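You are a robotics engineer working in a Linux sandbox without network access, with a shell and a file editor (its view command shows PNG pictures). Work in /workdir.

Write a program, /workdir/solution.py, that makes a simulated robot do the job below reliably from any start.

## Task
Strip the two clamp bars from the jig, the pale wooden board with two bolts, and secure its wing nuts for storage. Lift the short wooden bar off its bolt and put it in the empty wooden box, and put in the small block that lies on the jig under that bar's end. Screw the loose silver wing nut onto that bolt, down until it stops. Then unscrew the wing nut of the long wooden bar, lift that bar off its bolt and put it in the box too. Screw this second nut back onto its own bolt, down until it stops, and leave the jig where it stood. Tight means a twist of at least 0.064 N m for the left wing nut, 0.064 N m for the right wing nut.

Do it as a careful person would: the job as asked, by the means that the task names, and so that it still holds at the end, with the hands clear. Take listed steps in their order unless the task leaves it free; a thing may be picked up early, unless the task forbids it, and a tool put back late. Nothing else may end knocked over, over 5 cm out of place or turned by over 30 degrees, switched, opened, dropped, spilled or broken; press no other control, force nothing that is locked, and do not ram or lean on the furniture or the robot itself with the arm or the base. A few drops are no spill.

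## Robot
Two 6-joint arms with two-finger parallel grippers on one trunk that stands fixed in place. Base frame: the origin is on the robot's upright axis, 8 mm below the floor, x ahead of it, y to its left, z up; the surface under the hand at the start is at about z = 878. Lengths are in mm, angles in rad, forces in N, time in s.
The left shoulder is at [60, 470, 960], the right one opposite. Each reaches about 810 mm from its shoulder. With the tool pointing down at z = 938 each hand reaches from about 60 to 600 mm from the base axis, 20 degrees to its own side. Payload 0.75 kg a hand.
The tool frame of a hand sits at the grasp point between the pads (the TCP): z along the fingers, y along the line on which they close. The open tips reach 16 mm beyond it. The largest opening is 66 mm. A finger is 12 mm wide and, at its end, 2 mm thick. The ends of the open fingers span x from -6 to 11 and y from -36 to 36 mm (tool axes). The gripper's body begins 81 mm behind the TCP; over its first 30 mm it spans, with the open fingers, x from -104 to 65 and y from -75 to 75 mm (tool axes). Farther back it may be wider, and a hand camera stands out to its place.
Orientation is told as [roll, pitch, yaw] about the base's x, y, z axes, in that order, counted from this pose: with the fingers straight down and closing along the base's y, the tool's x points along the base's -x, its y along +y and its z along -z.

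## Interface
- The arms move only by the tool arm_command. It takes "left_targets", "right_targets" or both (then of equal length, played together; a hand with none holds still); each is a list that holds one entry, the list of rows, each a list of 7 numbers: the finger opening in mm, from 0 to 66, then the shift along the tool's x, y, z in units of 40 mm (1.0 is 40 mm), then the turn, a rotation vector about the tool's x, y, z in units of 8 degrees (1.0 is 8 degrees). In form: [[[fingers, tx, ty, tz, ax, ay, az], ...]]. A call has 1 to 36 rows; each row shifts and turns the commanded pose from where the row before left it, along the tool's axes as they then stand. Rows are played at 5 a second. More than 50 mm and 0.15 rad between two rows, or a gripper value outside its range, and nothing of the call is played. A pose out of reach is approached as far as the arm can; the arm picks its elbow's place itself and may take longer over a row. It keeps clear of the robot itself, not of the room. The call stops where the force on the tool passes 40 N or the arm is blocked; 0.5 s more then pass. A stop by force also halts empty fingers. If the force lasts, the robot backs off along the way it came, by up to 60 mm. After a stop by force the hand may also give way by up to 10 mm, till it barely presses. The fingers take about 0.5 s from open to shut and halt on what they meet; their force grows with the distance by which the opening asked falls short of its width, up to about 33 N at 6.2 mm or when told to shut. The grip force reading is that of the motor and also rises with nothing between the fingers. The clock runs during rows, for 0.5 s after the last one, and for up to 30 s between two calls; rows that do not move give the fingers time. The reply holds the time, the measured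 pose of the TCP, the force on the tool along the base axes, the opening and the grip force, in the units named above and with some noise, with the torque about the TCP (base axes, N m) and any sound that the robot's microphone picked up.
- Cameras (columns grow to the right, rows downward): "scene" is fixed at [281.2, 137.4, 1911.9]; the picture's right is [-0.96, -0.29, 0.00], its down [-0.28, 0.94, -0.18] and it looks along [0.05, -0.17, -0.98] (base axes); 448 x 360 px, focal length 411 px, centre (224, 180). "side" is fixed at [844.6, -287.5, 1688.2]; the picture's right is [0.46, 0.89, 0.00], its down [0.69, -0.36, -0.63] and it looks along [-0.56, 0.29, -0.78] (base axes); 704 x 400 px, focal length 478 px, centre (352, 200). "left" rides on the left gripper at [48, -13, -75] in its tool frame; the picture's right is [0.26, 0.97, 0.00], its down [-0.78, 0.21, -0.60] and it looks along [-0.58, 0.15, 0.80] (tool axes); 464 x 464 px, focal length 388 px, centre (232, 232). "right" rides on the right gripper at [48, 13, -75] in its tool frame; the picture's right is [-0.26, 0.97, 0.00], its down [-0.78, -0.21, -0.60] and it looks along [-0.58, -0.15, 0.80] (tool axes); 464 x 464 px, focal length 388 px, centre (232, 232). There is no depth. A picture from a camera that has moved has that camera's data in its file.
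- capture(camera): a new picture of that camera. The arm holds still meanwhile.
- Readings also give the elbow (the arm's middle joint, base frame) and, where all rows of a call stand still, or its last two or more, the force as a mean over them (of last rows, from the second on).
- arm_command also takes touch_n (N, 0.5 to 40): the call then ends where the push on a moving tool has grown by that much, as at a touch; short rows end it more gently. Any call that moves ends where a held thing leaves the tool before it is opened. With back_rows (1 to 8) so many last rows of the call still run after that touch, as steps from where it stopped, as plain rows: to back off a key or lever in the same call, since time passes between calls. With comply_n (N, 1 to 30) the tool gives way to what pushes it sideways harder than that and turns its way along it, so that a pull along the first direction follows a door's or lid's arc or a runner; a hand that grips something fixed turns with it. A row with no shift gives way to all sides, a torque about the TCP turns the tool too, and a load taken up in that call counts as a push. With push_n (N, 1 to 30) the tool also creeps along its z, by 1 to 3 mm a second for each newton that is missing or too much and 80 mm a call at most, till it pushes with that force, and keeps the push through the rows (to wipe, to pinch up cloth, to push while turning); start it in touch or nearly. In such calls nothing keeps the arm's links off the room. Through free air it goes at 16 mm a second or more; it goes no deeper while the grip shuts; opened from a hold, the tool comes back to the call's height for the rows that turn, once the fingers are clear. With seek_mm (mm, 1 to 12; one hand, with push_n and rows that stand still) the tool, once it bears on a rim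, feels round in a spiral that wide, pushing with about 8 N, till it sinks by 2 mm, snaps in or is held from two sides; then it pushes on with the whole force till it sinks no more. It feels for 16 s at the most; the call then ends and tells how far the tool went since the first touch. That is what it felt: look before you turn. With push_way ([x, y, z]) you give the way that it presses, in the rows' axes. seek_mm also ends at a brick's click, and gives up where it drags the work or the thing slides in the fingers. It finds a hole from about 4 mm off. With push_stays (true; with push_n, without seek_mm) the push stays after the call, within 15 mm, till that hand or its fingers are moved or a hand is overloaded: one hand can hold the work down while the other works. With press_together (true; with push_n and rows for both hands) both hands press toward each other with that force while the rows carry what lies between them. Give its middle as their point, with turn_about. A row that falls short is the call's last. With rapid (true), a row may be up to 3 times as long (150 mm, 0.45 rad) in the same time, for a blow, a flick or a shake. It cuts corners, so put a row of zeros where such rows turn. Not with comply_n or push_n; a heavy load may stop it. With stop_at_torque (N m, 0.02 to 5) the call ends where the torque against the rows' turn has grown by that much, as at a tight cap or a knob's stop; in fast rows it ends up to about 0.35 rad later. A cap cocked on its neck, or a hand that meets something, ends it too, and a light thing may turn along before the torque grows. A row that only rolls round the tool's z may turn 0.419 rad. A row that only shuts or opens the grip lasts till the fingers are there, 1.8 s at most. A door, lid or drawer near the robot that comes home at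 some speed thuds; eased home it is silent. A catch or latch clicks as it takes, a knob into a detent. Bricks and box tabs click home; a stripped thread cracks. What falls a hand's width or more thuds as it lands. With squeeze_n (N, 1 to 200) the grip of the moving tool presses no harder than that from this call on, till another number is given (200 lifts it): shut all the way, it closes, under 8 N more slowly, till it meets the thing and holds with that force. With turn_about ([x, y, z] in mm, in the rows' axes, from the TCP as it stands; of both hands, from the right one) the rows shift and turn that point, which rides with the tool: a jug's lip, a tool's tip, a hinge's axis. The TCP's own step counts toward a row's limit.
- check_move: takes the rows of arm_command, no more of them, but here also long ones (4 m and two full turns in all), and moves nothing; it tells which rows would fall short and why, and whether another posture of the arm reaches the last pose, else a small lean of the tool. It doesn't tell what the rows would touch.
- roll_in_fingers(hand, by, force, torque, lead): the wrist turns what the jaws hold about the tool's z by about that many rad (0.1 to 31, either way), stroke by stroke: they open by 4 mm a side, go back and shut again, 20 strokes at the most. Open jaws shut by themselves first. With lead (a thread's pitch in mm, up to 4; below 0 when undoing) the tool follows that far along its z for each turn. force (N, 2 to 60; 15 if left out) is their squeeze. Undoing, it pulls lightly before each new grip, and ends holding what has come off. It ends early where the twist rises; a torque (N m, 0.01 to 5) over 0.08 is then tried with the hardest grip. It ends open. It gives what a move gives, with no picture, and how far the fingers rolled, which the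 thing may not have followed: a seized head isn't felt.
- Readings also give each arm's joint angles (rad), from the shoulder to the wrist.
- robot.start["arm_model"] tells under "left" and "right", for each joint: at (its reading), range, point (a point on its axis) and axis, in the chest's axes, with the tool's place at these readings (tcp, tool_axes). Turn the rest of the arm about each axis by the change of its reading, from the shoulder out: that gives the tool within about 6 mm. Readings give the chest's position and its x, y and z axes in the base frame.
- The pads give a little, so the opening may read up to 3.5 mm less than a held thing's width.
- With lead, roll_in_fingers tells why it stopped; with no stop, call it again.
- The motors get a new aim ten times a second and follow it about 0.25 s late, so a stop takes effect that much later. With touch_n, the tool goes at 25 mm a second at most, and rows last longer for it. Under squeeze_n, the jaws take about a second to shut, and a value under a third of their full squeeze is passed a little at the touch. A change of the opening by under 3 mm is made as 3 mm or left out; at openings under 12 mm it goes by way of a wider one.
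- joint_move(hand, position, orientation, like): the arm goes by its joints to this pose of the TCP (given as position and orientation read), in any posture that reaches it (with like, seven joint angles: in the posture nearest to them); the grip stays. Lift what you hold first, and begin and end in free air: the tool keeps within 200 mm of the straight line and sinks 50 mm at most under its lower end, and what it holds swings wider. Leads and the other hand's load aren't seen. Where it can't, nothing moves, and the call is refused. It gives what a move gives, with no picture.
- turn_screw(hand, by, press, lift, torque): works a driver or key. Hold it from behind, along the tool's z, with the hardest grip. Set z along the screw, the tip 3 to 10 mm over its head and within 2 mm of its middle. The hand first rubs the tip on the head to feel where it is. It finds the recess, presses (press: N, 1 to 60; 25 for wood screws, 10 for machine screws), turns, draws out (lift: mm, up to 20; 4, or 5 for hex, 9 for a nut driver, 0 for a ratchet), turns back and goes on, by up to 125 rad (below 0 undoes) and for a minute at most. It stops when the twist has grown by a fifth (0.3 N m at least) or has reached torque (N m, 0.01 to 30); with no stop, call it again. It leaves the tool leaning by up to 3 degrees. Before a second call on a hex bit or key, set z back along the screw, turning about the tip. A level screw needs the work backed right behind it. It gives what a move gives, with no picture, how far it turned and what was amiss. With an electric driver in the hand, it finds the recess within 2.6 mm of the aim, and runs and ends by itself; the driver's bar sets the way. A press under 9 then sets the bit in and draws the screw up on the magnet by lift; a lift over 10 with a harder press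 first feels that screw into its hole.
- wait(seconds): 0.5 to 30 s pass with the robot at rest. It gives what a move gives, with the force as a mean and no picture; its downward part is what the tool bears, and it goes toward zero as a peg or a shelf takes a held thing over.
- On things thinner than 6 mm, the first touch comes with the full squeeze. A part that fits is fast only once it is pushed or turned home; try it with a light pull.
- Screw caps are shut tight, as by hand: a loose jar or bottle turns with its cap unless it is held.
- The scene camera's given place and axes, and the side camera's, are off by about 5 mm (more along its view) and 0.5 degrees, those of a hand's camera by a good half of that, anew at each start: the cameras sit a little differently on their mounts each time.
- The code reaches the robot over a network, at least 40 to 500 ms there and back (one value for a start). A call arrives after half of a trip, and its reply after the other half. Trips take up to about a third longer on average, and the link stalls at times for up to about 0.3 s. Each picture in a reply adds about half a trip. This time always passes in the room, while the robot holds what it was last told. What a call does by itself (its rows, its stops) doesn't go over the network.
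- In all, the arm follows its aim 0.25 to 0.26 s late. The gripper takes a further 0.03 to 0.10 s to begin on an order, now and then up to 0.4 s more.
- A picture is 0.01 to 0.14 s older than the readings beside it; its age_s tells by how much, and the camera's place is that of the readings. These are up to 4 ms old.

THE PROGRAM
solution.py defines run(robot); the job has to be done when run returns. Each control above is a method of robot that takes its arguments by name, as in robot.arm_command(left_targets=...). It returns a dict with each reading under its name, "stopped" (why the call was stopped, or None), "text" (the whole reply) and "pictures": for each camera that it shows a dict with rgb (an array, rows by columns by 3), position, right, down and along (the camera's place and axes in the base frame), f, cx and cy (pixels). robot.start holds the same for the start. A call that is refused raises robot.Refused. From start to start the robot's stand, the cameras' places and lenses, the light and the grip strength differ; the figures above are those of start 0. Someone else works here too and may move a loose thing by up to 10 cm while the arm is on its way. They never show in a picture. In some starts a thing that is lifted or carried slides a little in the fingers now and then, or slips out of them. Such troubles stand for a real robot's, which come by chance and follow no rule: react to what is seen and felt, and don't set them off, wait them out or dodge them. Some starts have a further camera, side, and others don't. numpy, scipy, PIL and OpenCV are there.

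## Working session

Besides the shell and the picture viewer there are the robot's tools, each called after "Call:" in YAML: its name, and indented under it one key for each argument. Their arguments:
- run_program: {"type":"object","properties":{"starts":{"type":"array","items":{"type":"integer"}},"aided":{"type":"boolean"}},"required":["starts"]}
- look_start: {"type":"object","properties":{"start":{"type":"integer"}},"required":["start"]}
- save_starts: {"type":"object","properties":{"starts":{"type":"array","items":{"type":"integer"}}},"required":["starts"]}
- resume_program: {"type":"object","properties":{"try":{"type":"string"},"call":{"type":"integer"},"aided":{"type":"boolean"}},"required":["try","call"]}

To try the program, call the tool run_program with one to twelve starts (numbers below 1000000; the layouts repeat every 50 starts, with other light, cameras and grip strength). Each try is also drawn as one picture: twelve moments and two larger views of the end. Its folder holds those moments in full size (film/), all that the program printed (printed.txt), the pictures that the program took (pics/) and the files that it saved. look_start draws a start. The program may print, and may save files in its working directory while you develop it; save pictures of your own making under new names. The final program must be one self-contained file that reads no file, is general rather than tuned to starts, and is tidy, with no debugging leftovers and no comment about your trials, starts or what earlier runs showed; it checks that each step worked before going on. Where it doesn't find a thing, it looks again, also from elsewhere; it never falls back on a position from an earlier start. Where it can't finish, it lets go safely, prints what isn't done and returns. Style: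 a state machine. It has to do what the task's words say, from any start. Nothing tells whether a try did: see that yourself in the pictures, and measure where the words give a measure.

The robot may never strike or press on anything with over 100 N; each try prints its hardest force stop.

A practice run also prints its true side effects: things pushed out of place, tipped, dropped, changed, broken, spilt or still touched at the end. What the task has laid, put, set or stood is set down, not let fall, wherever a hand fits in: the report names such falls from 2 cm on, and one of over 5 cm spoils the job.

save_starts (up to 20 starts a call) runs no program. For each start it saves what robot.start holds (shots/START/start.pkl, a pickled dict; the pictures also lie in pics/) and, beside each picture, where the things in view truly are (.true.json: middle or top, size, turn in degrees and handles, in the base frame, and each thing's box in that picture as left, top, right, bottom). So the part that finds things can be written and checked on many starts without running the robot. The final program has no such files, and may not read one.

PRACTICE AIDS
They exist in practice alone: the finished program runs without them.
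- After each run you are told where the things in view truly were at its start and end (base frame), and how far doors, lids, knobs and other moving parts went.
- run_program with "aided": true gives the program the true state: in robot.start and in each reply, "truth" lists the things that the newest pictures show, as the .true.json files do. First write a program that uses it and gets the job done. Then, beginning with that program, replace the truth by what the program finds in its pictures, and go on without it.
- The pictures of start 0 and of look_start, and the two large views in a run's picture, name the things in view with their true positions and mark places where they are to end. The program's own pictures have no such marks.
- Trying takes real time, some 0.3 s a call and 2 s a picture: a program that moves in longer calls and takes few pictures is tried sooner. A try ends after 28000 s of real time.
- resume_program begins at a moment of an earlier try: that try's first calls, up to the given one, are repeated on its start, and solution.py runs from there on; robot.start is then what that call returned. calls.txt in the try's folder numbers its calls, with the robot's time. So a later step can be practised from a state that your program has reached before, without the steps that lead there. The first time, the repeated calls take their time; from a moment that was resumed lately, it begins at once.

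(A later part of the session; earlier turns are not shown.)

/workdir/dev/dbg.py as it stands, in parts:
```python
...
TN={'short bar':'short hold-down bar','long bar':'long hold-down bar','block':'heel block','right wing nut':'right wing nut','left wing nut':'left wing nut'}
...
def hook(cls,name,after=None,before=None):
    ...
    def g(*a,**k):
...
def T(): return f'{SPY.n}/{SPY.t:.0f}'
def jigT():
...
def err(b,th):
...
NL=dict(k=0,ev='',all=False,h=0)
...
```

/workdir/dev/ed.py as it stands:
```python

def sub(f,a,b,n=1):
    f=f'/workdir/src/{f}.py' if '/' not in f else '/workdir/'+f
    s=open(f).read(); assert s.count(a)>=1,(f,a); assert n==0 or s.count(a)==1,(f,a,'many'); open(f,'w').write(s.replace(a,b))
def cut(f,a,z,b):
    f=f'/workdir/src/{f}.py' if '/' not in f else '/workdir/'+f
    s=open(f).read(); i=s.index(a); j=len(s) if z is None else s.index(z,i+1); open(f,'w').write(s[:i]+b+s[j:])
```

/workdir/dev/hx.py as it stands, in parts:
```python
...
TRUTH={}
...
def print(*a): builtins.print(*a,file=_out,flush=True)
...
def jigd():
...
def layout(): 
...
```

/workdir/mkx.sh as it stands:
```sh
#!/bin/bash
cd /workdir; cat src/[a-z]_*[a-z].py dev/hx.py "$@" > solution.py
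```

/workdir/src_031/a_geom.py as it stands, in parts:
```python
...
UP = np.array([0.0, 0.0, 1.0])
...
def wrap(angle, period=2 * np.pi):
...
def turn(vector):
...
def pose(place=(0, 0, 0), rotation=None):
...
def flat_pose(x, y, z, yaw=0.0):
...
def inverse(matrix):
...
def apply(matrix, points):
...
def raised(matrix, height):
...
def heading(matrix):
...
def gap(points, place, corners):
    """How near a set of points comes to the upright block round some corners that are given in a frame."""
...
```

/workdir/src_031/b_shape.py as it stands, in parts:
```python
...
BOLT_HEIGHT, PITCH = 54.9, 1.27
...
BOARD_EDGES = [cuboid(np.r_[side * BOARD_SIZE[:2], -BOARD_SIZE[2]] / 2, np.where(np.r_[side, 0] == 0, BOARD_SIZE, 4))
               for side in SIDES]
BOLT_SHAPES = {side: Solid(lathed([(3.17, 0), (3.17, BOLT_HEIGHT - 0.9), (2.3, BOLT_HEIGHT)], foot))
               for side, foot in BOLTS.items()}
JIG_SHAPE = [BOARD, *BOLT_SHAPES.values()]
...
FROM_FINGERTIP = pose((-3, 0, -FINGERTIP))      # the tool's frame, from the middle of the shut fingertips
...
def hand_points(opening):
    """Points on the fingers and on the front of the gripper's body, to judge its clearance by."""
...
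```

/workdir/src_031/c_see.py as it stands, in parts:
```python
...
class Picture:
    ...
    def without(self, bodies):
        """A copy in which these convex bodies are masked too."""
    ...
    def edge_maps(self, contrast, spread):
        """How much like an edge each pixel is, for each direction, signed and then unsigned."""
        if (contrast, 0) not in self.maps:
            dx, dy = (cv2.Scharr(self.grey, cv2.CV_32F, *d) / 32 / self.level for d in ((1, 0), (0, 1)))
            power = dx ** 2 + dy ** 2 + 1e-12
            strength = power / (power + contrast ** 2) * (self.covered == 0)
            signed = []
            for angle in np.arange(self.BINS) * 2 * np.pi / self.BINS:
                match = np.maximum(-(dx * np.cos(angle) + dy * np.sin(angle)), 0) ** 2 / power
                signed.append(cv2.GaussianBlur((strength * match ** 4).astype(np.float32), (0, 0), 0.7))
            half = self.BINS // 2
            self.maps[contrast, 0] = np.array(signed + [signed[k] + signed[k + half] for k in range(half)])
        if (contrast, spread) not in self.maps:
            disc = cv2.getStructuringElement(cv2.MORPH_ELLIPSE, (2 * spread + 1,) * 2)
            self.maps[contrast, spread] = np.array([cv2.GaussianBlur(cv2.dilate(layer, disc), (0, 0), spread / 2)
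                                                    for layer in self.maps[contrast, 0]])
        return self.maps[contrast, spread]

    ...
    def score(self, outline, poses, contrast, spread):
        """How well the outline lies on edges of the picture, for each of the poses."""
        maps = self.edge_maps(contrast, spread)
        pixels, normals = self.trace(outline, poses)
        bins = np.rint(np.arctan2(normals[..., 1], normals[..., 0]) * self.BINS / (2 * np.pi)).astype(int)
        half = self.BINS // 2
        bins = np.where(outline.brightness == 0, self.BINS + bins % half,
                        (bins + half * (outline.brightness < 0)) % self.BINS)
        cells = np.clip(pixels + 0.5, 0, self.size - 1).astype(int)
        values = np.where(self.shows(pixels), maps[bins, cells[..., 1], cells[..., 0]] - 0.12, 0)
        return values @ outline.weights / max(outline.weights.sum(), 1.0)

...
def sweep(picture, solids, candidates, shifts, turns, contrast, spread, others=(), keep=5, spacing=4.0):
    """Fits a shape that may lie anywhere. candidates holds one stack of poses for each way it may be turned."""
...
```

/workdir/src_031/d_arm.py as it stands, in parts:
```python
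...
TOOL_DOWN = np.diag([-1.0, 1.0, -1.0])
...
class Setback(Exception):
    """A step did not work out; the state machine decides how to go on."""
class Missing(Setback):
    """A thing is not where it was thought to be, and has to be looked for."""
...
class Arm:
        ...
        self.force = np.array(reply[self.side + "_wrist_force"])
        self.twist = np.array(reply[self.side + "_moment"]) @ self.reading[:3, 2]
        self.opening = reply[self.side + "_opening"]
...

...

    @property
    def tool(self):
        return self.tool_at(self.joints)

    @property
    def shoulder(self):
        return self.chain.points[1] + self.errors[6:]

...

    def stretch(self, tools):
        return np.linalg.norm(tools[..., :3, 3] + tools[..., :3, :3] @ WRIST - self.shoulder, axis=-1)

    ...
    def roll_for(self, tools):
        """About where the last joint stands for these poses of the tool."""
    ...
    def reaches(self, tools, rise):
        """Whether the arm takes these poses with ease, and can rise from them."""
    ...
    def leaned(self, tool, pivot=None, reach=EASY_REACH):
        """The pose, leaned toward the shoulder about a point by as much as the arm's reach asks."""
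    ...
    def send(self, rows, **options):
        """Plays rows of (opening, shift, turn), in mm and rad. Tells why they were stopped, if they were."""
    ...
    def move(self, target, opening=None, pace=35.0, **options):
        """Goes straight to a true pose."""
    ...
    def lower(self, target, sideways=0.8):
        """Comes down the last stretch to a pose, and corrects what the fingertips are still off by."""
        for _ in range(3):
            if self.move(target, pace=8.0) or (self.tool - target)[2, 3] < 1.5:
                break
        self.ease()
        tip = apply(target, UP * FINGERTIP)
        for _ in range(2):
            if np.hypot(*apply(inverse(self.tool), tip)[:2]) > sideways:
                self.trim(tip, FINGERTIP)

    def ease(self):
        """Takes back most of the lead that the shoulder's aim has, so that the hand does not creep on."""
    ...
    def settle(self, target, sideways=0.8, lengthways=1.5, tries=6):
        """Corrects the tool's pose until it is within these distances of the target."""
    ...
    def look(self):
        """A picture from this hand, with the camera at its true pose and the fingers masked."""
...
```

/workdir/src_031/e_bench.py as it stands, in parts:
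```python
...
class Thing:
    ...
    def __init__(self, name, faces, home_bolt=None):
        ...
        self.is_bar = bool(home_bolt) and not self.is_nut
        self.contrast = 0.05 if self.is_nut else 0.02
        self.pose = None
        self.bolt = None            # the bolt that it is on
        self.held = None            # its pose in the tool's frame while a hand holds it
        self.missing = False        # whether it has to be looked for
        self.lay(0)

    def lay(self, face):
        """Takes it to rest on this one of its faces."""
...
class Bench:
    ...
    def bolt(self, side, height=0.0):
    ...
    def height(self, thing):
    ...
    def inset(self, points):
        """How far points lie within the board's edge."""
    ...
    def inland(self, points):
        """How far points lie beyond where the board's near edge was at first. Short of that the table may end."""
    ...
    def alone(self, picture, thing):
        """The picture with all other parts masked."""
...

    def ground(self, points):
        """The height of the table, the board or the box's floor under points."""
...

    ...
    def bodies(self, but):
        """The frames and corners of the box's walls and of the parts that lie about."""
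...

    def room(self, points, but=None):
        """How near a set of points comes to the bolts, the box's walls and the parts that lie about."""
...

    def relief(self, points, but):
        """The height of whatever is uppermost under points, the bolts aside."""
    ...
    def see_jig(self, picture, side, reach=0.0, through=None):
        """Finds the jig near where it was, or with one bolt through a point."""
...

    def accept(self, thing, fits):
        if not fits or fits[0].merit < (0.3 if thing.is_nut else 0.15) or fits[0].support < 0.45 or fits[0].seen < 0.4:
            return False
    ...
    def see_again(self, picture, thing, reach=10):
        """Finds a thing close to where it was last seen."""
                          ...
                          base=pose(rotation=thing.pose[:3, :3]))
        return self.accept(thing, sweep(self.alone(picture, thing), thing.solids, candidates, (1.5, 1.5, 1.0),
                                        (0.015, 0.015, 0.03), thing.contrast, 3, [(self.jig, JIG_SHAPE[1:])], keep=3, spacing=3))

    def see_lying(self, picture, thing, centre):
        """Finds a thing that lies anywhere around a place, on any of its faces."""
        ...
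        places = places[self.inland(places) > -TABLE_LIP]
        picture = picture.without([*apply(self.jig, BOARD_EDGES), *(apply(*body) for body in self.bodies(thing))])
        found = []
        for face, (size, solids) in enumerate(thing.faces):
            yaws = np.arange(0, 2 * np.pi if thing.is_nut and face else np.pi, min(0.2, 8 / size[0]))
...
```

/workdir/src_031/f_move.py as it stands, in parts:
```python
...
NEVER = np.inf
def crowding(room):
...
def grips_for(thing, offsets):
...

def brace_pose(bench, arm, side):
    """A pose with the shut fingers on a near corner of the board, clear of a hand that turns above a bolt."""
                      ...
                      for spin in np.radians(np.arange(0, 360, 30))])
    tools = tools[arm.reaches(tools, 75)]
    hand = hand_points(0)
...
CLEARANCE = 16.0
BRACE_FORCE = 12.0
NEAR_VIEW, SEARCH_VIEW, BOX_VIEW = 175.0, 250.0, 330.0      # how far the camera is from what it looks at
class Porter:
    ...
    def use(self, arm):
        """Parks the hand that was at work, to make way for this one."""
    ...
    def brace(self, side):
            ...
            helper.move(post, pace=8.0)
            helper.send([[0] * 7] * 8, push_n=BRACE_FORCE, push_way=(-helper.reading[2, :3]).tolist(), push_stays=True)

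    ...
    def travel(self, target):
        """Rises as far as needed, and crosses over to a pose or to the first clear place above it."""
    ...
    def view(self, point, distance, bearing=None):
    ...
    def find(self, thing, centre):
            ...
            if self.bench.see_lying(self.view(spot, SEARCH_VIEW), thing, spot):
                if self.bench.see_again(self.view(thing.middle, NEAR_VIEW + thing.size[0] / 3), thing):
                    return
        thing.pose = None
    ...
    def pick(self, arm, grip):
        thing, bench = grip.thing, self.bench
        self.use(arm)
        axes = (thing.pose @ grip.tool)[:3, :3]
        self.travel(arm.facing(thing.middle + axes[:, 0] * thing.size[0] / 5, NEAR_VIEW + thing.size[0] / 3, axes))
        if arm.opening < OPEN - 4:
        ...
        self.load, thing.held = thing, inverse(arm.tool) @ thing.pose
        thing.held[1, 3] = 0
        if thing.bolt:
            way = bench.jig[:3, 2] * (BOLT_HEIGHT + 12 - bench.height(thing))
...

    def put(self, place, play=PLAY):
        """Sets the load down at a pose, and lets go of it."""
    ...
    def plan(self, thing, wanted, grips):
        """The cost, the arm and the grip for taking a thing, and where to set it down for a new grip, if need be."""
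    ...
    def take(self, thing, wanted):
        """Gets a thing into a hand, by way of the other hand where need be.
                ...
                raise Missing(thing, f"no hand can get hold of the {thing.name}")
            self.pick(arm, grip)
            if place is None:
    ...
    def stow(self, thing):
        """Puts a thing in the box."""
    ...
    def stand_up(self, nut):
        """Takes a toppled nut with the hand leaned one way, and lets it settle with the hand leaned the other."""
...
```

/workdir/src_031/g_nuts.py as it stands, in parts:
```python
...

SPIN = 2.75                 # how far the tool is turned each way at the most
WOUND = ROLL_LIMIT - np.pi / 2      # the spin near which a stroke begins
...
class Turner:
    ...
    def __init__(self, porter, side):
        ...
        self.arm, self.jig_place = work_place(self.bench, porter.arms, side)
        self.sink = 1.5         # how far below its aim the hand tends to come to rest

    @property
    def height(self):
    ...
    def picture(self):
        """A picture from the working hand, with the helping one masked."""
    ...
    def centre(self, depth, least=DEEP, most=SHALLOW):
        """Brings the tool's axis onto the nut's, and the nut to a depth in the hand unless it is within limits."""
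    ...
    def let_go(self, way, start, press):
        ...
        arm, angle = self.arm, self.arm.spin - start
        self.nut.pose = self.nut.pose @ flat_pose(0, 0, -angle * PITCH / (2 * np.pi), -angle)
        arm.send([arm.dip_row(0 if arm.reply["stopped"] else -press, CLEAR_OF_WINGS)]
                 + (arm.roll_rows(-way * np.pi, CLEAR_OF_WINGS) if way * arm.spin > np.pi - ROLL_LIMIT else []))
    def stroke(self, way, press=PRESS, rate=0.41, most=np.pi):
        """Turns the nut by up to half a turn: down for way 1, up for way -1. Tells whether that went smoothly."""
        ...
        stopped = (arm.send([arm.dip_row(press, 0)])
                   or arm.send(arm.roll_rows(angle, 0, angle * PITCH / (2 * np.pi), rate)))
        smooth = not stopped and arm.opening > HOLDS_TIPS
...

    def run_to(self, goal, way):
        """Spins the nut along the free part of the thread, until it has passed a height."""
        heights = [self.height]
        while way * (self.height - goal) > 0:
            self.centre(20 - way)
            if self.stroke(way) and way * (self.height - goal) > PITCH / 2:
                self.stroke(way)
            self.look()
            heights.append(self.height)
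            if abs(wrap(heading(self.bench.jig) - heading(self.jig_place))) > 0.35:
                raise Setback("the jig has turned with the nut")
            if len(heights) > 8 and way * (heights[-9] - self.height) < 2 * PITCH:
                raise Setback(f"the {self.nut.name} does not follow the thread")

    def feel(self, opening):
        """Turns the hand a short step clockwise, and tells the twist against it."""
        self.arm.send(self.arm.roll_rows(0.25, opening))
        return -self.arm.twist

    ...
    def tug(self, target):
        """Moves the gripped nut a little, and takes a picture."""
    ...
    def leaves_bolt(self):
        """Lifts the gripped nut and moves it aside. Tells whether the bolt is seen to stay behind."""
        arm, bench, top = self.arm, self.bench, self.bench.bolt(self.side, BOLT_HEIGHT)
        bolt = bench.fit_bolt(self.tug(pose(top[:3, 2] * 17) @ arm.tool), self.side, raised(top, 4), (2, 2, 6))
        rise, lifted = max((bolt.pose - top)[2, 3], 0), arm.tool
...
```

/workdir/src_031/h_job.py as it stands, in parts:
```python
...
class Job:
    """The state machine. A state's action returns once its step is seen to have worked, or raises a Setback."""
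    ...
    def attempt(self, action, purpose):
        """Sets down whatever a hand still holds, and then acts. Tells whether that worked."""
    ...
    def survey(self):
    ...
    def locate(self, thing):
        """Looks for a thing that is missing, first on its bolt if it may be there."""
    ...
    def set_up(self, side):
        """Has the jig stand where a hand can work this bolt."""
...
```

```bash
cd /workdir/dev && cat > p1.py <<'E'
from ed import *
# memory
sub('c_see','''for each direction, signed and then unsigned."""''','''from 0 to 255, for each direction, signed and then unsigned."""''')
sub('c_see','''signed.append(cv2.GaussianBlur((strength * match ** 4).astype(np.float32), (0, 0), 0.7))''','''signed.append(cv2.GaussianBlur(np.rint(255 * strength * match ** 4).astype(np.uint8), (0, 0), 0.7))''')
sub('c_see','''[signed[k] + signed[k + half] for k in range(half)]''','''[cv2.add(signed[k], signed[k + half]) for k in range(half)]''')
sub('c_see','''cells[..., 0]] - 0.12, 0)''','''cells[..., 0]] / 255 - 0.12, 0)''')
# things
sub('e_bench','''        self.contrast = 0.05 if self.is_nut else 0.02
''','''        self.contrast = 0.05 if self.is_nut else 0.02
        self.least_merit = 0.15 if self.is_bar else 0.3 if self.is_nut else 0.33
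''')
sub('e_bench','''        self.lay(0)

    def lay''','''        self.misses = 0             # how many times in a row a hand has failed to take it
        self.lay(0)

    def lay''')
sub('e_bench','''    def ground(self''','''    def uncluttered(self, picture, thing):
        """The picture with all that is known masked, but for one part."""
        return picture.without([*apply(self.jig, BOARD_EDGES), *(apply(*body) for body in self.obstacles(thing))])

    def ground(self''')
cut('e_bench','    def room(','    def relief','''    def obstacles(self, but):
        return [(self.jig, bolt.corners) for bolt in BOLT_SHAPES.values()] + self.bodies(but)

    def room(self, points, but=None):
        """How near a set of points comes to the bolts, the box's walls and the parts that lie about."""
        return np.min([gap(points, *body) for body in self.obstacles(but)], axis=0)

''')
sub('e_bench','''    def accept(self, thing, fits):
        if not fits or fits[0].merit < (0.3 if thing.is_nut else 0.15) or fits[0].support < 0.45 or''','''    def accept(self, thing, fits, support=0.45):
        if not fits or fits[0].merit < thing.least_merit or fits[0].support < support or''')
cut('e_bench','''        return self.accept(thing, sweep(self.alone''','    def see_lying','''        fits = sweep(self.alone(picture, thing), thing.solids, candidates, (1.5, 1.5, 1.0), (0.015, 0.015, 0.03),
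                     thing.contrast, 3, [(self.jig, JIG_SHAPE[1:])], keep=3, spacing=3)
        return self.accept(thing, fits, 0.35 if thing.is_nut and thing.face else 0.45)

''')
sub('e_bench','''        picture = picture.without([*apply(self.jig, BOARD_EDGES), *(apply(*body) for body in self.bodies(thing))])
        found = []
''','''        picture, found = self.uncluttered(picture, thing), []
''')
sub('f_move','''                if self.bench.see_again(self.view(thing.middle, NEAR_VIEW + thing.size[0] / 3), thing):
''','''                picture = self.view(thing.middle, NEAR_VIEW + thing.size[0] / 3)
                if self.bench.see_again(self.bench.uncluttered(picture, thing), thing):
''')
# rake
cut('f_move','def brace_pose','    tools = tools[arm.reaches(tools, 75)]','''def fingertip_poses(tip, bearings, leans):
    """Poses of the tool with the shut fingertips on a point, for bearings and leans in degrees."""
    return np.array([pose(tip, turn(UP * bearing) @ turn([0, -lean, 0]) @ TOOL_DOWN @ turn(UP * spin)) @ FROM_FINGERTIP
                     for bearing in np.radians(bearings) for lean in np.radians(leans)
                     for spin in np.radians(range(0, 360, 30))])


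def rake_shifts(bench, thing):
    """Level shifts that draw a thing away from what hems it in and from the board's edge, the best first."""
    shifts = turn(np.outer(np.radians(range(0, 360, 5)), UP))[:, None, 0] * np.arange(0, 61, 5.0)[:, None]
    points = apply(thing.pose, thing.underside + UP * 6) + shifts[:, :, None]
    edge = bench.inset(points) * np.sign(bench.inset(thing.middle))
    rooms = np.stack([bench.room(points[..., None, :], thing), edge]).clip(max=30)
    least = np.minimum.accumulate(rooms.min(-1), axis=-1)
    free = (least > np.minimum(least[..., :1], 2) - 3).all(0) & (bench.inland(thing.middle + shifts) > -15)
    gains = (rooms - rooms[:, :, :1]).sum(0).mean(-1) - np.linalg.norm(shifts, axis=-1) / 30
    useful = free & (gains > 0)
    return shifts[useful][np.argsort(-gains[useful])]


def rake_plan(bench, arms, thing):
    """The arm, its pose with the shut fingertips on a thing, and the shift by which to draw the thing clear."""
    tools = fingertip_poses(apply(thing.pose, UP * thing.size[2]), range(0, 360, 30), range(0, 31, 10))
    for shift in rake_shifts(bench, thing)[:60:3]:
        path = [pose(shift * share) @ tools for share in (0, 0.5, 1)]
        room = np.min([bench.room(apply(poses, hand_points(0)), thing) for poses in path], axis=0)
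        able = np.all([[arm.reaches(poses, 20) for arm in arms] for poses in path], axis=0)
        costs = np.where(able, crowding(room) + 900 * tools[:, 2, 2] + [arm.roll_for(tools) ** 2 for arm in arms], NEVER)
        if costs.min() < NEVER:
            hand, best = np.unravel_index(costs.argmin(), costs.shape)
            return arms[hand], tools[best], shift
    raise Missing(thing, f"no hand can get hold of the {thing.name}")


def brace_pose(bench, arm, side):
    """A pose with the shut fingers on a near corner of the board, clear of a hand that turns above a bolt."""
    edges = apply(bench.jig, [[(x, y, 0) for x in range(-76, -30, 6)] for y in (-163, 140)])
    tools = np.concatenate([fingertip_poses(edge[np.argmax(bench.inland(edge) > -12)], range(-90, 91, 15), range(10, 51, 10))
                            for edge in edges])
''')
sub('f_move','BRACE_FORCE = 12.0','BRACE_FORCE, RAKE_FORCE = 12.0, 4.0')
sub('f_move','''helper.send([[0] * 7] * 8, push_n=BRACE_FORCE, push_way=(-helper.reading[2, :3]).tolist(), push_stays=True)''','''helper.send([[0] * 7] * 8, push_n=BRACE_FORCE, push_way=helper.downward, push_stays=True)''')
sub('d_arm','''    def stretch(self''','''    @property
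    def downward(self):
        """The way down, in the tool's axes."""
        return (-self.reading[2, :3]).tolist()

    def stretch(self''')
sub('f_move','''        thing, bench = grip.thing, self.bench
        self.use(arm)
''','''        thing, bench = grip.thing, self.bench
        thing.misses += 1
        self.use(arm)
''')
sub('f_move','''        thing.held[1, 3] = 0
''','''        thing.held[1, 3] = thing.misses = 0
''')
cut('f_move','''        for _ in range(3):
            for offsets in [0]''','''            self.pick(arm, grip)''','''        for _ in range(3):
            cost, arm, grip, place = self.plan(thing, wanted, grips_for(thing, [0]))
            if cost == NEVER:
                cost, arm, grip, place = self.plan(thing, wanted, grips_for(thing, [0, -20, 20, -40, 40]))
            if cost == NEVER and thing.bolt:
                raise Missing(thing, f"no hand can get hold of the {thing.name}")
            if cost == NEVER or (thing.misses > 1 and not thing.bolt):
                self.rake(thing)
                raise Missing(thing, f"the {thing.name} had to be drawn clear")
''')
sub('f_move','''    def put(self''','''    def rake(self, thing):
        """Presses the shut fingertips on a thing that cannot be gripped, and draws it to where there is more room."""
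        thing.misses = 0
        arm, tool, shift = rake_plan(self.bench, self.arms, thing)
        self.use(arm)
        self.travel(raised(tool, 30))
        arm.grip(0)
        arm.settle(raised(tool, 12), 2.0, 4.0, 3)
        arm.lower(tool)
        arm.send([[0] * 7] * 8, push_n=RAKE_FORCE, push_way=arm.downward)
        arm.move(pose(shift) @ arm.tool, pace=4.0, push_n=RAKE_FORCE, push_way=arm.downward)
        arm.move(raised(arm.tool, 25), pace=8.0)
        thing.pose = pose(shift) @ thing.pose

    def put(self''')
# counting turns
sub('g_nuts','''        self.sink = 1.5         # how far below its aim the hand tends to come to rest
''','''        self.sink = 1.5         # how far below its aim the hand tends to come to rest
        self.climb = 0.0        # how far the nut has gone up the thread, by the count of its turns
''')
sub('g_nuts','''        self.nut.pose = self.nut.pose @ flat_pose(0, 0, -angle * PITCH / (2 * np.pi), -angle)
''','''        self.climb -= angle * LEAD
        self.nut.pose = self.nut.pose @ flat_pose(0, 0, -angle * LEAD, -angle)
''')
sub('g_nuts','angle * PITCH / (2 * np.pi), rate','angle * LEAD, rate')
sub('g_nuts','''SPIN = 2.75 ''','''LEAD = PITCH / (2 * np.pi)  # mm for each rad
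SPIN = 2.75 ''')
cut('g_nuts','    def run_to','    def feel','''    def run_to(self, goal, way):
        """Spins the nut along the free part of the thread, until it has passed a height.

        Its height is told by the count of its turns, and by what all pictures say of where it began.
        """
        origins = [self.height - self.climb]
        while way * (np.median(origins) + self.climb - goal) > 0:
            self.centre(20 - way)
            if self.stroke(way) and way * (np.median(origins) + self.climb - goal) > 0:
                self.stroke(way)
            self.look()
            origins.append(self.height - self.climb)
            if abs(wrap(heading(self.bench.jig) - heading(self.jig_place))) > 0.35:
                raise Setback("the jig has turned with the nut")
            if way * (np.median(origins[-3:]) - np.median(origins)) > 3 or len(origins) > 60:
                raise Setback(f"the {self.nut.name} does not follow the thread")

''')
sub('g_nuts','''        arm, bench, top = self.arm, self.bench, self.bench.bolt(self.side, BOLT_HEIGHT)
''','''        arm, bench = self.arm, self.bench
        bench.see_jig(self.tug(arm.tool), self.side, 9.0)
        top = bench.bolt(self.side, BOLT_HEIGHT)
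''')
E
python p1.py && cat >> dbg.py <<'E'
def b_rake(p,th): NL['c']=np.array(TRUTH[TN[th.name]]['centre']) if TRUTH else 0; NL['m']=th.middle
hook(Porter,'rake',lambda r,p,th:print(T(),'RAKED',th.name,p.arm.side,(th.middle-NL['m']).round(),np.array(TRUTH[TN[th.name]]['centre'])-NL['c'] if TRUTH else '',err(p.bench,th),jigd()),b_rake)
E
cat > n3.py <<'E'
_main=main
def main(robot):
    global JOB
    L=layout()
    if L not in (3,11,46,16,27,31,1,4): return _main(robot)
    JOB=j=Job(robot); j.survey(); b,p=j.bench,j.porter; n=b.short_bar; rnd=np.random.default_rng(L+200)
    if L in (16,31,1,4,27): j.attempt(lambda:j.stow(b.short_bar),'x'); n=b.block
    if L in (1,4,27): j.attempt(lambda:j.stow(b.block),'x'); n=b.nuts['right']
    def fix():
        j.set_up('right'); j.locate(n)
        if n.is_nut and n.face: p.stand_up(n)
        p.take(n,lambda a,g:0. if g.lean==0 or not n.is_nut else NEVER)
    for k in range(6):
        for a in range(6):
            if j.attempt(fix,'fix'): break
        else: break
        print('== GOT',T(),a)
        if k%2: at=b.jig@flat_pose(rnd.uniform(-45,0),rnd.uniform(-193,-180),22,rnd.uniform(-.1,.1))
        else: at=b.long_bar.pose@flat_pose(0,0,0,np.pi*(b.long_bar.pose[:3,1]@b.jig[:3,1]<0))@flat_pose(rnd.uniform(-50,-25)*(not n.is_bar),-14-n.size[1]/2-rnd.uniform(3,12),16,rnd.uniform(1,2)*n.is_nut)
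        tools=np.array([at@flat_pose(0,0,0,y)@inverse(n.held) for y in (0,np.pi)]); tool=tools[np.argmin(abs(p.arm.roll_for(tools)))]
        p.travel(p.arm.leaned(tool)); p.arm.move(p.arm.leaned(tool),pace=8.); p.arm.grip(p.arm.opening+6); n.pose=p.arm.tool@n.held; p.load=n.held=None; n.missing=True
        p.arm.move(p.arm.leaned(raised(p.arm.tool,40))); p.arm.look(); robot.capture(camera='scene'); t=TRUTH[TN[n.name]]; print('== DROP',apply(inverse(b.jig),n.middle).round(),apply(inverse(jigT()),t['centre']).round(),t['tilt'])
    print('END',T())
E
cd .. && ./mkx.sh dev/dbg.py dev/n3.py && python -c "import solution" && (nohup sh -c 'for i in $(seq 150); do sleep 20; ps -eo rss,cmd --sort=-rss | head -4 | cut -c1-80; free -m | sed -n 2p; done' > /tmp/mem.txt 2>&1 &)
```

```text
(no output)
```

Call:
run_program:
  starts: [3,11,46,16,31,27,1,4,205,233]
  aided: true

```text
start 3: the program ran to its end; ended at 669 s after 350 calls; force stops 0; side effects: none; picture: runs/032_start3/film.png
truly, at the start (base frame, mm): short hold-down bar middle [323.0, 41.0, 897.0], turned -31.0 degrees; kit box top [361.0, -155.0, 868.0], turned -90.0 degrees; heel block middle [337.0, 15.0, 886.0], turned -60.0 degrees; small parts jig middle [339.0, 175.0, 897.0], turned -90.0 degrees; long hold-down bar middle [331.0, 143.0, 885.0], turned -36.0 degrees; left wing nut middle [333.0, 140.0, 913.0], turned -90.0 degrees; kit box middle [361.0, -155.0, 893.0], turned -90.0 degrees; right wing nut middle [231.0, -55.0, 871.0], turned -90.0 degrees; pine offcut middle [505.0, -226.0, 870.0], turned -125.0 degrees; pine offcut middle [511.0, -271.0, 870.0], turned -9.0 degrees; pine offcut middle [502.0, -316.0, 870.0], turned -133.0 degrees
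truly, at the end (base frame, mm): short hold-down bar middle [341.0, -10.0, 877.0], turned 0.0 degrees; kit box top [362.0, -164.0, 868.0], turned -90.0 degrees; heel block middle [340.0, 31.0, 886.0], turned -51.0 degrees; small parts jig middle [345.0, 181.0, 897.0], turned -90.0 degrees; long hold-down bar middle [337.0, 149.0, 885.0], turned -37.0 degrees; right wing nut middle [231.0, -55.0, 871.0], turned -90.0 degrees; left wing nut middle [339.0, 147.0, 913.0], turned -90.0 degrees; kit box middle [362.0, -164.0, 893.0], turned -90.0 degrees; pine offcut middle [505.0, -226.0, 870.0], turned -125.0 degrees; pine offcut middle [511.0, -271.0, 870.0], turned -9.0 degrees; pine offcut middle [502.0, -316.0, 870.0], turned -133.0 degrees; table insert middle [662.0, 24.0, 858.0], turned -90.0 degrees; sanding block middle [510.0, -496.0, 878.0], turned -82.0 degrees; shortest gable log middle [761.0, 24.0, 873.0], turned -90.0 degrees
truly, parts that move: top table drawer slides from 0 (shut) to 380 (open) mm: 54.8 at the start, 54.8 to 54.8 on the way, 54.8 at the end

start 11: the program ran to its end; ended at 62 s after 34 calls; force stops 0; side effects: none; picture: runs/032_start11/film.png
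truly, at the start (base frame, mm): short hold-down bar middle [366.0, -13.0, 897.0], turned -29.0 degrees; kit box top [411.0, -208.0, 868.0], turned -88.0 degrees; heel block middle [381.0, -39.0, 886.0], turned -58.0 degrees; small parts jig middle [378.0, 121.0, 898.0], turned -88.0 degrees; long hold-down bar middle [371.0, 89.0, 885.0], turned -34.0 degrees; left wing nut middle [373.0, 86.0, 914.0], turned -88.0 degrees; right wing nut middle [278.0, -112.0, 871.0], turned -88.0 degrees; kit box middle [411.0, -208.0, 893.0], turned -88.0 degrees; pine offcut middle [558.0, -274.0, 870.0], turned -123.0 degrees; pine offcut middle [565.0, -318.0, 870.0], turned -7.0 degrees; pine offcut middle [558.0, -364.0, 870.0], turned -132.0 degrees
truly, at the end (base frame, mm): short hold-down bar middle [355.0, 56.0, 883.0], turned -34.0 degrees; kit box top [411.0, -208.0, 868.0], turned -88.0 degrees; heel block middle [382.0, -37.0, 886.0], turned -58.0 degrees; small parts jig middle [378.0, 122.0, 898.0], turned -88.0 degrees; long hold-down bar middle [371.0, 90.0, 885.0], turned -34.0 degrees; left wing nut middle [373.0, 88.0, 914.0], turned -88.0 degrees; right wing nut middle [278.0, -112.0, 871.0], turned -88.0 degrees; kit box middle [411.0, -208.0, 893.0], turned -88.0 degrees; pine offcut middle [558.0, -364.0, 870.0], turned -132.0 degrees; table insert middle [706.0, -19.0, 858.0], turned -88.0 degrees; pine offcut middle [565.0, -318.0, 870.0], turned -7.0 degrees; pine offcut middle [558.0, -274.0, 870.0], turned -123.0 degrees; sanding block middle [572.0, -543.0, 878.0], turned -80.0 degrees

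start 46: the program ran to its end; ended at 637 s after 355 calls; force stops 3, the hardest at 40 N; side effects: none; picture: runs/032_start46/film.png
truly, at the start (base frame, mm): short hold-down bar middle [385.0, 97.0, 902.0], turned -26.0 degrees; kit box top [443.0, -95.0, 873.0], turned -84.0 degrees; heel block middle [402.0, 73.0, 891.0], turned -54.0 degrees; small parts jig middle [388.0, 232.0, 902.0], turned -84.0 degrees; long hold-down bar middle [384.0, 199.0, 890.0], turned -31.0 degrees; right wing nut middle [304.0, -8.0, 876.0], turned -84.0 degrees; left wing nut middle [386.0, 197.0, 918.0], turned -84.0 degrees; kit box middle [443.0, -95.0, 898.0], turned -84.0 degrees; pine offcut middle [593.0, -150.0, 875.0], turned -119.0 degrees; pine offcut middle [604.0, -194.0, 875.0], turned -3.0 degrees; pine offcut middle [600.0, -240.0, 875.0], turned -128.0 degrees
truly, at the end (base frame, mm): short hold-down bar middle [379.0, 53.0, 881.0], turned 6.0 degrees; kit box top [459.0, -76.0, 873.0], turned -74.0 degrees; heel block middle [405.0, 94.0, 891.0], turned -56.0 degrees; small parts jig middle [394.0, 245.0, 902.0], turned -84.0 degrees; long hold-down bar middle [390.0, 212.0, 890.0], turned -30.0 degrees; right wing nut middle [304.0, -8.0, 876.0], turned -84.0 degrees; left wing nut middle [392.0, 210.0, 918.0], turned -84.0 degrees; kit box middle [459.0, -76.0, 898.0], turned -74.0 degrees; pine offcut middle [593.0, -150.0, 875.0], turned -119.0 degrees; pine offcut middle [604.0, -194.0, 875.0], turned -3.0 degrees; table insert middle [724.0, 114.0, 863.0], turned -84.0 degrees; pine offcut middle [600.0, -240.0, 875.0], turned -128.0 degrees; sanding block middle [626.0, -418.0, 883.0], turned -76.0 degrees

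start 16: the program ran to its end; ended at 808 s after 405 calls; force stops 0; side effects: none; picture: runs/032_start16/film.png
truly, at the start (base frame, mm): short hold-down bar middle [384.0, -57.0, 900.0], turned -35.0 degrees; kit box top [411.0, -256.0, 870.0], turned -93.0 degrees; heel block middle [397.0, -84.0, 889.0], turned -63.0 degrees; small parts jig middle [408.0, 75.0, 900.0], turned -94.0 degrees; long hold-down bar middle [399.0, 44.0, 887.0], turned -40.0 degrees; left wing nut middle [400.0, 41.0, 916.0], turned -94.0 degrees; right wing nut middle [287.0, -148.0, 874.0], turned -93.0 degrees; kit box middle [411.0, -256.0, 895.0], turned -93.0 degrees; pine offcut middle [551.0, -334.0, 873.0], turned -129.0 degrees; pine offcut middle [553.0, -383.0, 875.0], turned -12.0 degrees; pine offcut middle [542.0, -424.0, 873.0], turned -137.0 degrees
truly, at the end (base frame, mm): short hold-down bar middle [416.0, -294.0, 877.0], turned 72.0 degrees; kit box top [411.0, -256.0, 870.0], turned -93.0 degrees; heel block middle [368.0, -117.0, 873.0], turned -12.0 degrees; small parts jig middle [406.0, 75.0, 900.0], turned -93.0 degrees; long hold-down bar middle [397.0, 44.0, 887.0], turned -40.0 degrees; kit box middle [411.0, -256.0, 895.0], turned -93.0 degrees; pine offcut middle [551.0, -334.0, 873.0], turned -129.0 degrees; pine offcut middle [553.0, -383.0, 875.0], turned -12.0 degrees; pine offcut middle [542.0, -424.0, 873.0], turned -137.0 degrees; right wing nut middle [287.0, -148.0, 874.0], turned -93.0 degrees; table insert middle [721.0, -94.0, 861.0], turned -93.0 degrees; left wing nut middle [398.0, 41.0, 916.0], turned -93.0 degrees; sanding block middle [540.0, -604.0, 880.0], turned -85.0 degrees; heel block middle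 [826.0, -351.0, 873.0], turned -93.0 degrees; shortest gable log middle [821.0, -100.0, 873.0], turned -93.0 degrees; short gable log middle [857.0, -94.0, 873.0], turned -93.0 degrees

start 31: the program ran to its end; ended at 432 s after 285 calls; force stops 2, the hardest at 40 N; side effects: none; picture: runs/032_start31/film.png
truly, at the start (base frame, mm): short hold-down bar middle [373.0, 62.0, 903.0], turned -28.0 degrees; kit box top [423.0, -132.0, 874.0], turned -87.0 degrees; heel block middle [389.0, 37.0, 892.0], turned -57.0 degrees; small parts jig middle [382.0, 197.0, 903.0], turned -87.0 degrees; long hold-down bar middle [376.0, 164.0, 890.0], turned -33.0 degrees; left wing nut middle [378.0, 162.0, 919.0], turned -87.0 degrees; right wing nut middle [288.0, -39.0, 877.0], turned -87.0 degrees; kit box middle [423.0, -132.0, 899.0], turned -87.0 degrees; pine offcut middle [570.0, -194.0, 876.0], turned -122.0 degrees; pine offcut middle [579.0, -242.0, 878.0], turned -6.0 degrees; pine offcut middle [570.0, -282.0, 878.0], turned -130.0 degrees
truly, at the end (base frame, mm): short hold-down bar middle [435.0, -177.0, 880.0], turned -103.0 degrees; kit box top [423.0, -132.0, 874.0], turned -87.0 degrees; heel block middle [329.0, 1.0, 887.0], turned 179.0 degrees; small parts jig middle [379.0, 194.0, 903.0], turned -88.0 degrees; long hold-down bar middle [373.0, 162.0, 890.0], turned -34.0 degrees; sanding block middle [591.0, -459.0, 884.0], turned -79.0 degrees; pine offcut middle [570.0, -282.0, 878.0], turned -130.0 degrees; pine offcut middle [579.0, -242.0, 878.0], turned -6.0 degrees; pine offcut middle [570.0, -194.0, 876.0], turned -122.0 degrees; medium notched log middle [776.0, -555.0, 888.0], turned 3.0 degrees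; medium notched log middle [740.0, -595.0, 878.0], turned -87.0 degrees; left wing nut middle [374.0, 160.0, 919.0], turned -88.0 degrees; kit box middle [423.0, -132.0, 899.0], turned -87.0 degrees
truly, parts that move: left cupboard door turns from 0 (shut) to 110 (open) degrees: 16.3 at the start, 16.3 to 16.3 on the way, 16.3 at the end; sander switch turns from -22 (shut) to 22 (open) degrees: -22 at the start, -22 to -22 on the way, -22 at the end

start 27: the program ran to its end; ended at 737 s after 357 calls; force stops 0; side effects: jig was pushed out of place; hold down was dragged, not carried; picture: runs/032_start27/film.png
truly, at the start (base frame, mm): short hold-down bar middle [344.0, 1.0, 898.0], turned -33.0 degrees; kit box top [376.0, -196.0, 869.0], turned -92.0 degrees; heel block middle [357.0, -25.0, 888.0], turned -62.0 degrees; small parts jig middle [363.0, 135.0, 899.0], turned -92.0 degrees; long hold-down bar middle [355.0, 103.0, 886.0], turned -38.0 degrees; left wing nut middle [356.0, 100.0, 915.0], turned -92.0 degrees; right wing nut middle [249.0, -92.0, 872.0], turned -92.0 degrees; kit box middle [376.0, -196.0, 894.0], turned -92.0 degrees; pine offcut middle [518.0, -270.0, 872.0], turned -127.0 degrees; pine offcut middle [523.0, -315.0, 872.0], turned -11.0 degrees; pine offcut middle [511.0, -358.0, 874.0], turned -135.0 degrees
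truly, at the end (base frame, mm): short hold-down bar middle [388.0, -264.0, 875.0], turned -108.0 degrees; kit box top [380.0, -218.0, 869.0], turned -93.0 degrees; heel block middle [345.0, -149.0, 877.0], turned 178.0 degrees; small parts jig middle [384.0, 87.0, 899.0], turned -93.0 degrees; long hold-down bar middle [374.0, 55.0, 886.0], turned -40.0 degrees; right wing nut middle [325.0, 57.0, 884.0], turned 16.0 degrees; left wing nut middle [376.0, 53.0, 915.0], turned -93.0 degrees; kit box middle [380.0, -218.0, 894.0], turned -93.0 degrees; pine offcut middle [511.0, -358.0, 874.0], turned -135.0 degrees; pine offcut middle [523.0, -315.0, 872.0], turned -11.0 degrees; pine offcut middle [518.0, -270.0, 872.0], turned -127.0 degrees; table insert middle [682.0, -25.0, 859.0], turned -92.0 degrees; sanding block middle [516.0, -540.0, 879.0], turned -84.0 degrees

start 1: the program ran to its end; ended at 703 s after 361 calls; force stops 0; side effects: hold down was dragged, not carried; picture: runs/032_start1/film.png
truly, at the start (base frame, mm): short hold-down bar middle [410.0, 109.0, 895.0], turned -25.0 degrees; kit box top [468.0, -83.0, 866.0], turned -84.0 degrees; heel block middle [427.0, 85.0, 884.0], turned -54.0 degrees; small parts jig middle [412.0, 243.0, 895.0], turned -84.0 degrees; long hold-down bar middle [408.0, 211.0, 883.0], turned -30.0 degrees; left wing nut middle [410.0, 208.0, 911.0], turned -84.0 degrees; right wing nut middle [329.0, 4.0, 869.0], turned -84.0 degrees; kit box middle [468.0, -83.0, 891.0], turned -84.0 degrees; pine offcut middle [619.0, -138.0, 868.0], turned -119.0 degrees; pine offcut middle [630.0, -182.0, 868.0], turned -3.0 degrees; pine offcut middle [625.0, -227.0, 868.0], turned -128.0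 degrees
truly, at the end (base frame, mm): short hold-down bar middle [488.0, -141.0, 872.0], turned -99.0 degrees; kit box top [473.0, -103.0, 866.0], turned -84.0 degrees; heel block middle [498.0, -55.0, 873.0], turned -84.0 degrees; small parts jig middle [433.0, 200.0, 895.0], turned -88.0 degrees; long hold-down bar middle [426.0, 167.0, 883.0], turned -36.0 degrees; right wing nut middle [378.0, 159.0, 881.0], turned 34.0 degrees; left wing nut middle [428.0, 165.0, 911.0], turned -88.0 degrees; kit box middle [473.0, -103.0, 891.0], turned -84.0 degrees; table insert middle [749.0, 127.0, 856.0], turned -84.0 degrees; pine offcut middle [619.0, -138.0, 868.0], turned -119.0 degrees; pine offcut middle [630.0, -182.0, 868.0], turned -3.0 degrees; sanding block middle [652.0, -406.0, 876.0], turned -76.0 degrees

start 4: the program ran to its end; ended at 628 s after 366 calls; force stops 0; side effects: hold down was dragged, not carried; picture: runs/032_start4/film.png
truly, at the start (base frame, mm): short hold-down bar middle [392.0, 8.0, 912.0], turned -29.0 degrees; kit box top [439.0, -187.0, 883.0], turned -88.0 degrees; heel block middle [407.0, -18.0, 902.0], turned -57.0 degrees; small parts jig middle [402.0, 142.0, 913.0], turned -88.0 degrees; long hold-down bar middle [395.0, 110.0, 900.0], turned -34.0 degrees; left wing nut middle [397.0, 107.0, 929.0], turned -88.0 degrees; right wing nut middle [305.0, -92.0, 886.0], turned -88.0 degrees; kit box middle [439.0, -187.0, 908.0], turned -88.0 degrees; pine offcut middle [586.0, -251.0, 886.0], turned -123.0 degrees; pine offcut middle [594.0, -295.0, 886.0], turned -6.0 degrees
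truly, at the end (base frame, mm): short hold-down bar middle [449.0, -243.0, 889.0], turned -105.0 degrees; kit box top [439.0, -199.0, 883.0], turned -90.0 degrees; heel block middle [407.0, -129.0, 891.0], turned 179.0 degrees; small parts jig middle [422.0, 106.0, 913.0], turned -94.0 degrees; long hold-down bar middle [412.0, 74.0, 900.0], turned -41.0 degrees; right wing nut middle [362.0, 73.0, 898.0], turned 22.0 degrees; left wing nut middle [414.0, 72.0, 929.0], turned -94.0 degrees; kit box middle [439.0, -199.0, 908.0], turned -90.0 degrees; pine offcut middle [587.0, -341.0, 886.0], turned -131.0 degrees; table insert middle [731.0, 6.0, 873.0], turned -88.0 degrees; pine offcut middle [594.0, -295.0, 886.0], turned -6.0 degrees; pine offcut middle [586.0, -251.0, 886.0], turned -123.0 degrees; sanding block middle [603.0, -520.0, 893.0], turned -80.0 degrees

start 205: the program ran to its end; ended at 1941 s after 1288 calls; force stops 0; side effects: none; picture: runs/032_start205/film.png
truly, at the start (base frame, mm): short hold-down bar middle [381.0, 12.0, 898.0], turned -35.0 degrees; kit box top [408.0, -186.0, 869.0], turned -93.0 degrees; heel block middle [393.0, -14.0, 888.0], turned -63.0 degrees; small parts jig middle [404.0, 145.0, 899.0], turned -93.0 degrees; long hold-down bar middle [395.0, 113.0, 886.0], turned -40.0 degrees; left wing nut middle [396.0, 111.0, 915.0], turned -93.0 degrees; right wing nut middle [284.0, -78.0, 872.0], turned -93.0 degrees; kit box middle [408.0, -186.0, 894.0], turned -93.0 degrees; pine offcut middle [547.0, -264.0, 871.0], turned -128.0 degrees; pine offcut middle [551.0, -309.0, 871.0], turned -12.0 degrees; pine offcut middle [539.0, -354.0, 871.0], turned -137.0 degrees
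truly, at the end (base frame, mm): short hold-down bar middle [410.0, -230.0, 875.0], turned -108.0 degrees; kit box top [408.0, -186.0, 869.0], turned -93.0 degrees; heel block middle [372.0, -113.0, 876.0], turned 177.0 degrees; small parts jig middle [404.0, 144.0, 899.0], turned -94.0 degrees; long hold-down bar middle [398.0, -163.0, 875.0], turned -116.0 degrees; kit box middle [408.0, -186.0, 894.0], turned -93.0 degrees; left wing nut middle [395.0, 110.0, 915.0], turned -153.0 degrees; pine offcut middle [539.0, -354.0, 871.0], turned -137.0 degrees; pine offcut middle [551.0, -309.0, 871.0], turned -12.0 degrees; pine offcut middle [547.0, -264.0, 871.0], turned -128.0 degrees; sanding block middle [537.0, -534.0, 879.0], turned -85.0 degrees; right wing nut middle [375.0, 13.0, 914.0], turned 150.0 degrees

start 233: the program ran to its end; ended at 1732 s after 1161 calls; force stops 0; side effects: none; picture: runs/032_start233/film.png
truly, at the start (base frame, mm): short hold-down bar middle [385.0, 25.0, 900.0], turned -30.0 degrees; kit box top [430.0, -170.0, 870.0], turned -88.0 degrees; heel block middle [400.0, -1.0, 889.0], turned -58.0 degrees; small parts jig middle [397.0, 159.0, 900.0], turned -88.0 degrees; long hold-down bar middle [390.0, 127.0, 887.0], turned -35.0 degrees; left wing nut middle [392.0, 124.0, 916.0], turned -88.0 degrees; right wing nut middle [297.0, -74.0, 874.0], turned -88.0 degrees; kit box middle [430.0, -170.0, 895.0], turned -88.0 degrees; pine offcut middle [576.0, -236.0, 873.0], turned -123.0 degrees; pine offcut middle [584.0, -281.0, 873.0], turned -7.0 degrees
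truly, at the end (base frame, mm): short hold-down bar middle [437.0, -213.0, 877.0], turned -103.0 degrees; kit box top [430.0, -170.0, 870.0], turned -88.0 degrees; heel block middle [390.0, -100.0, 878.0], turned 2.0 degrees; small parts jig middle [396.0, 160.0, 900.0], turned -88.0 degrees; long hold-down bar middle [420.0, -149.0, 877.0], turned -112.0 degrees; kit box middle [430.0, -170.0, 895.0], turned -88.0 degrees; left wing nut middle [391.0, 125.0, 916.0], turned 52.0 degrees; pine offcut middle [579.0, -322.0, 880.0], turned 138.0 degrees; pine offcut middle [584.0, -281.0, 873.0], turned -7.0 degrees; pine offcut middle [576.0, -236.0, 873.0], turned -123.0 degrees; right wing nut middle [381.0, 27.0, 915.0], turned 151.0 degrees; sanding block middle [590.0, -506.0, 880.0], turned -80.0 degrees
```

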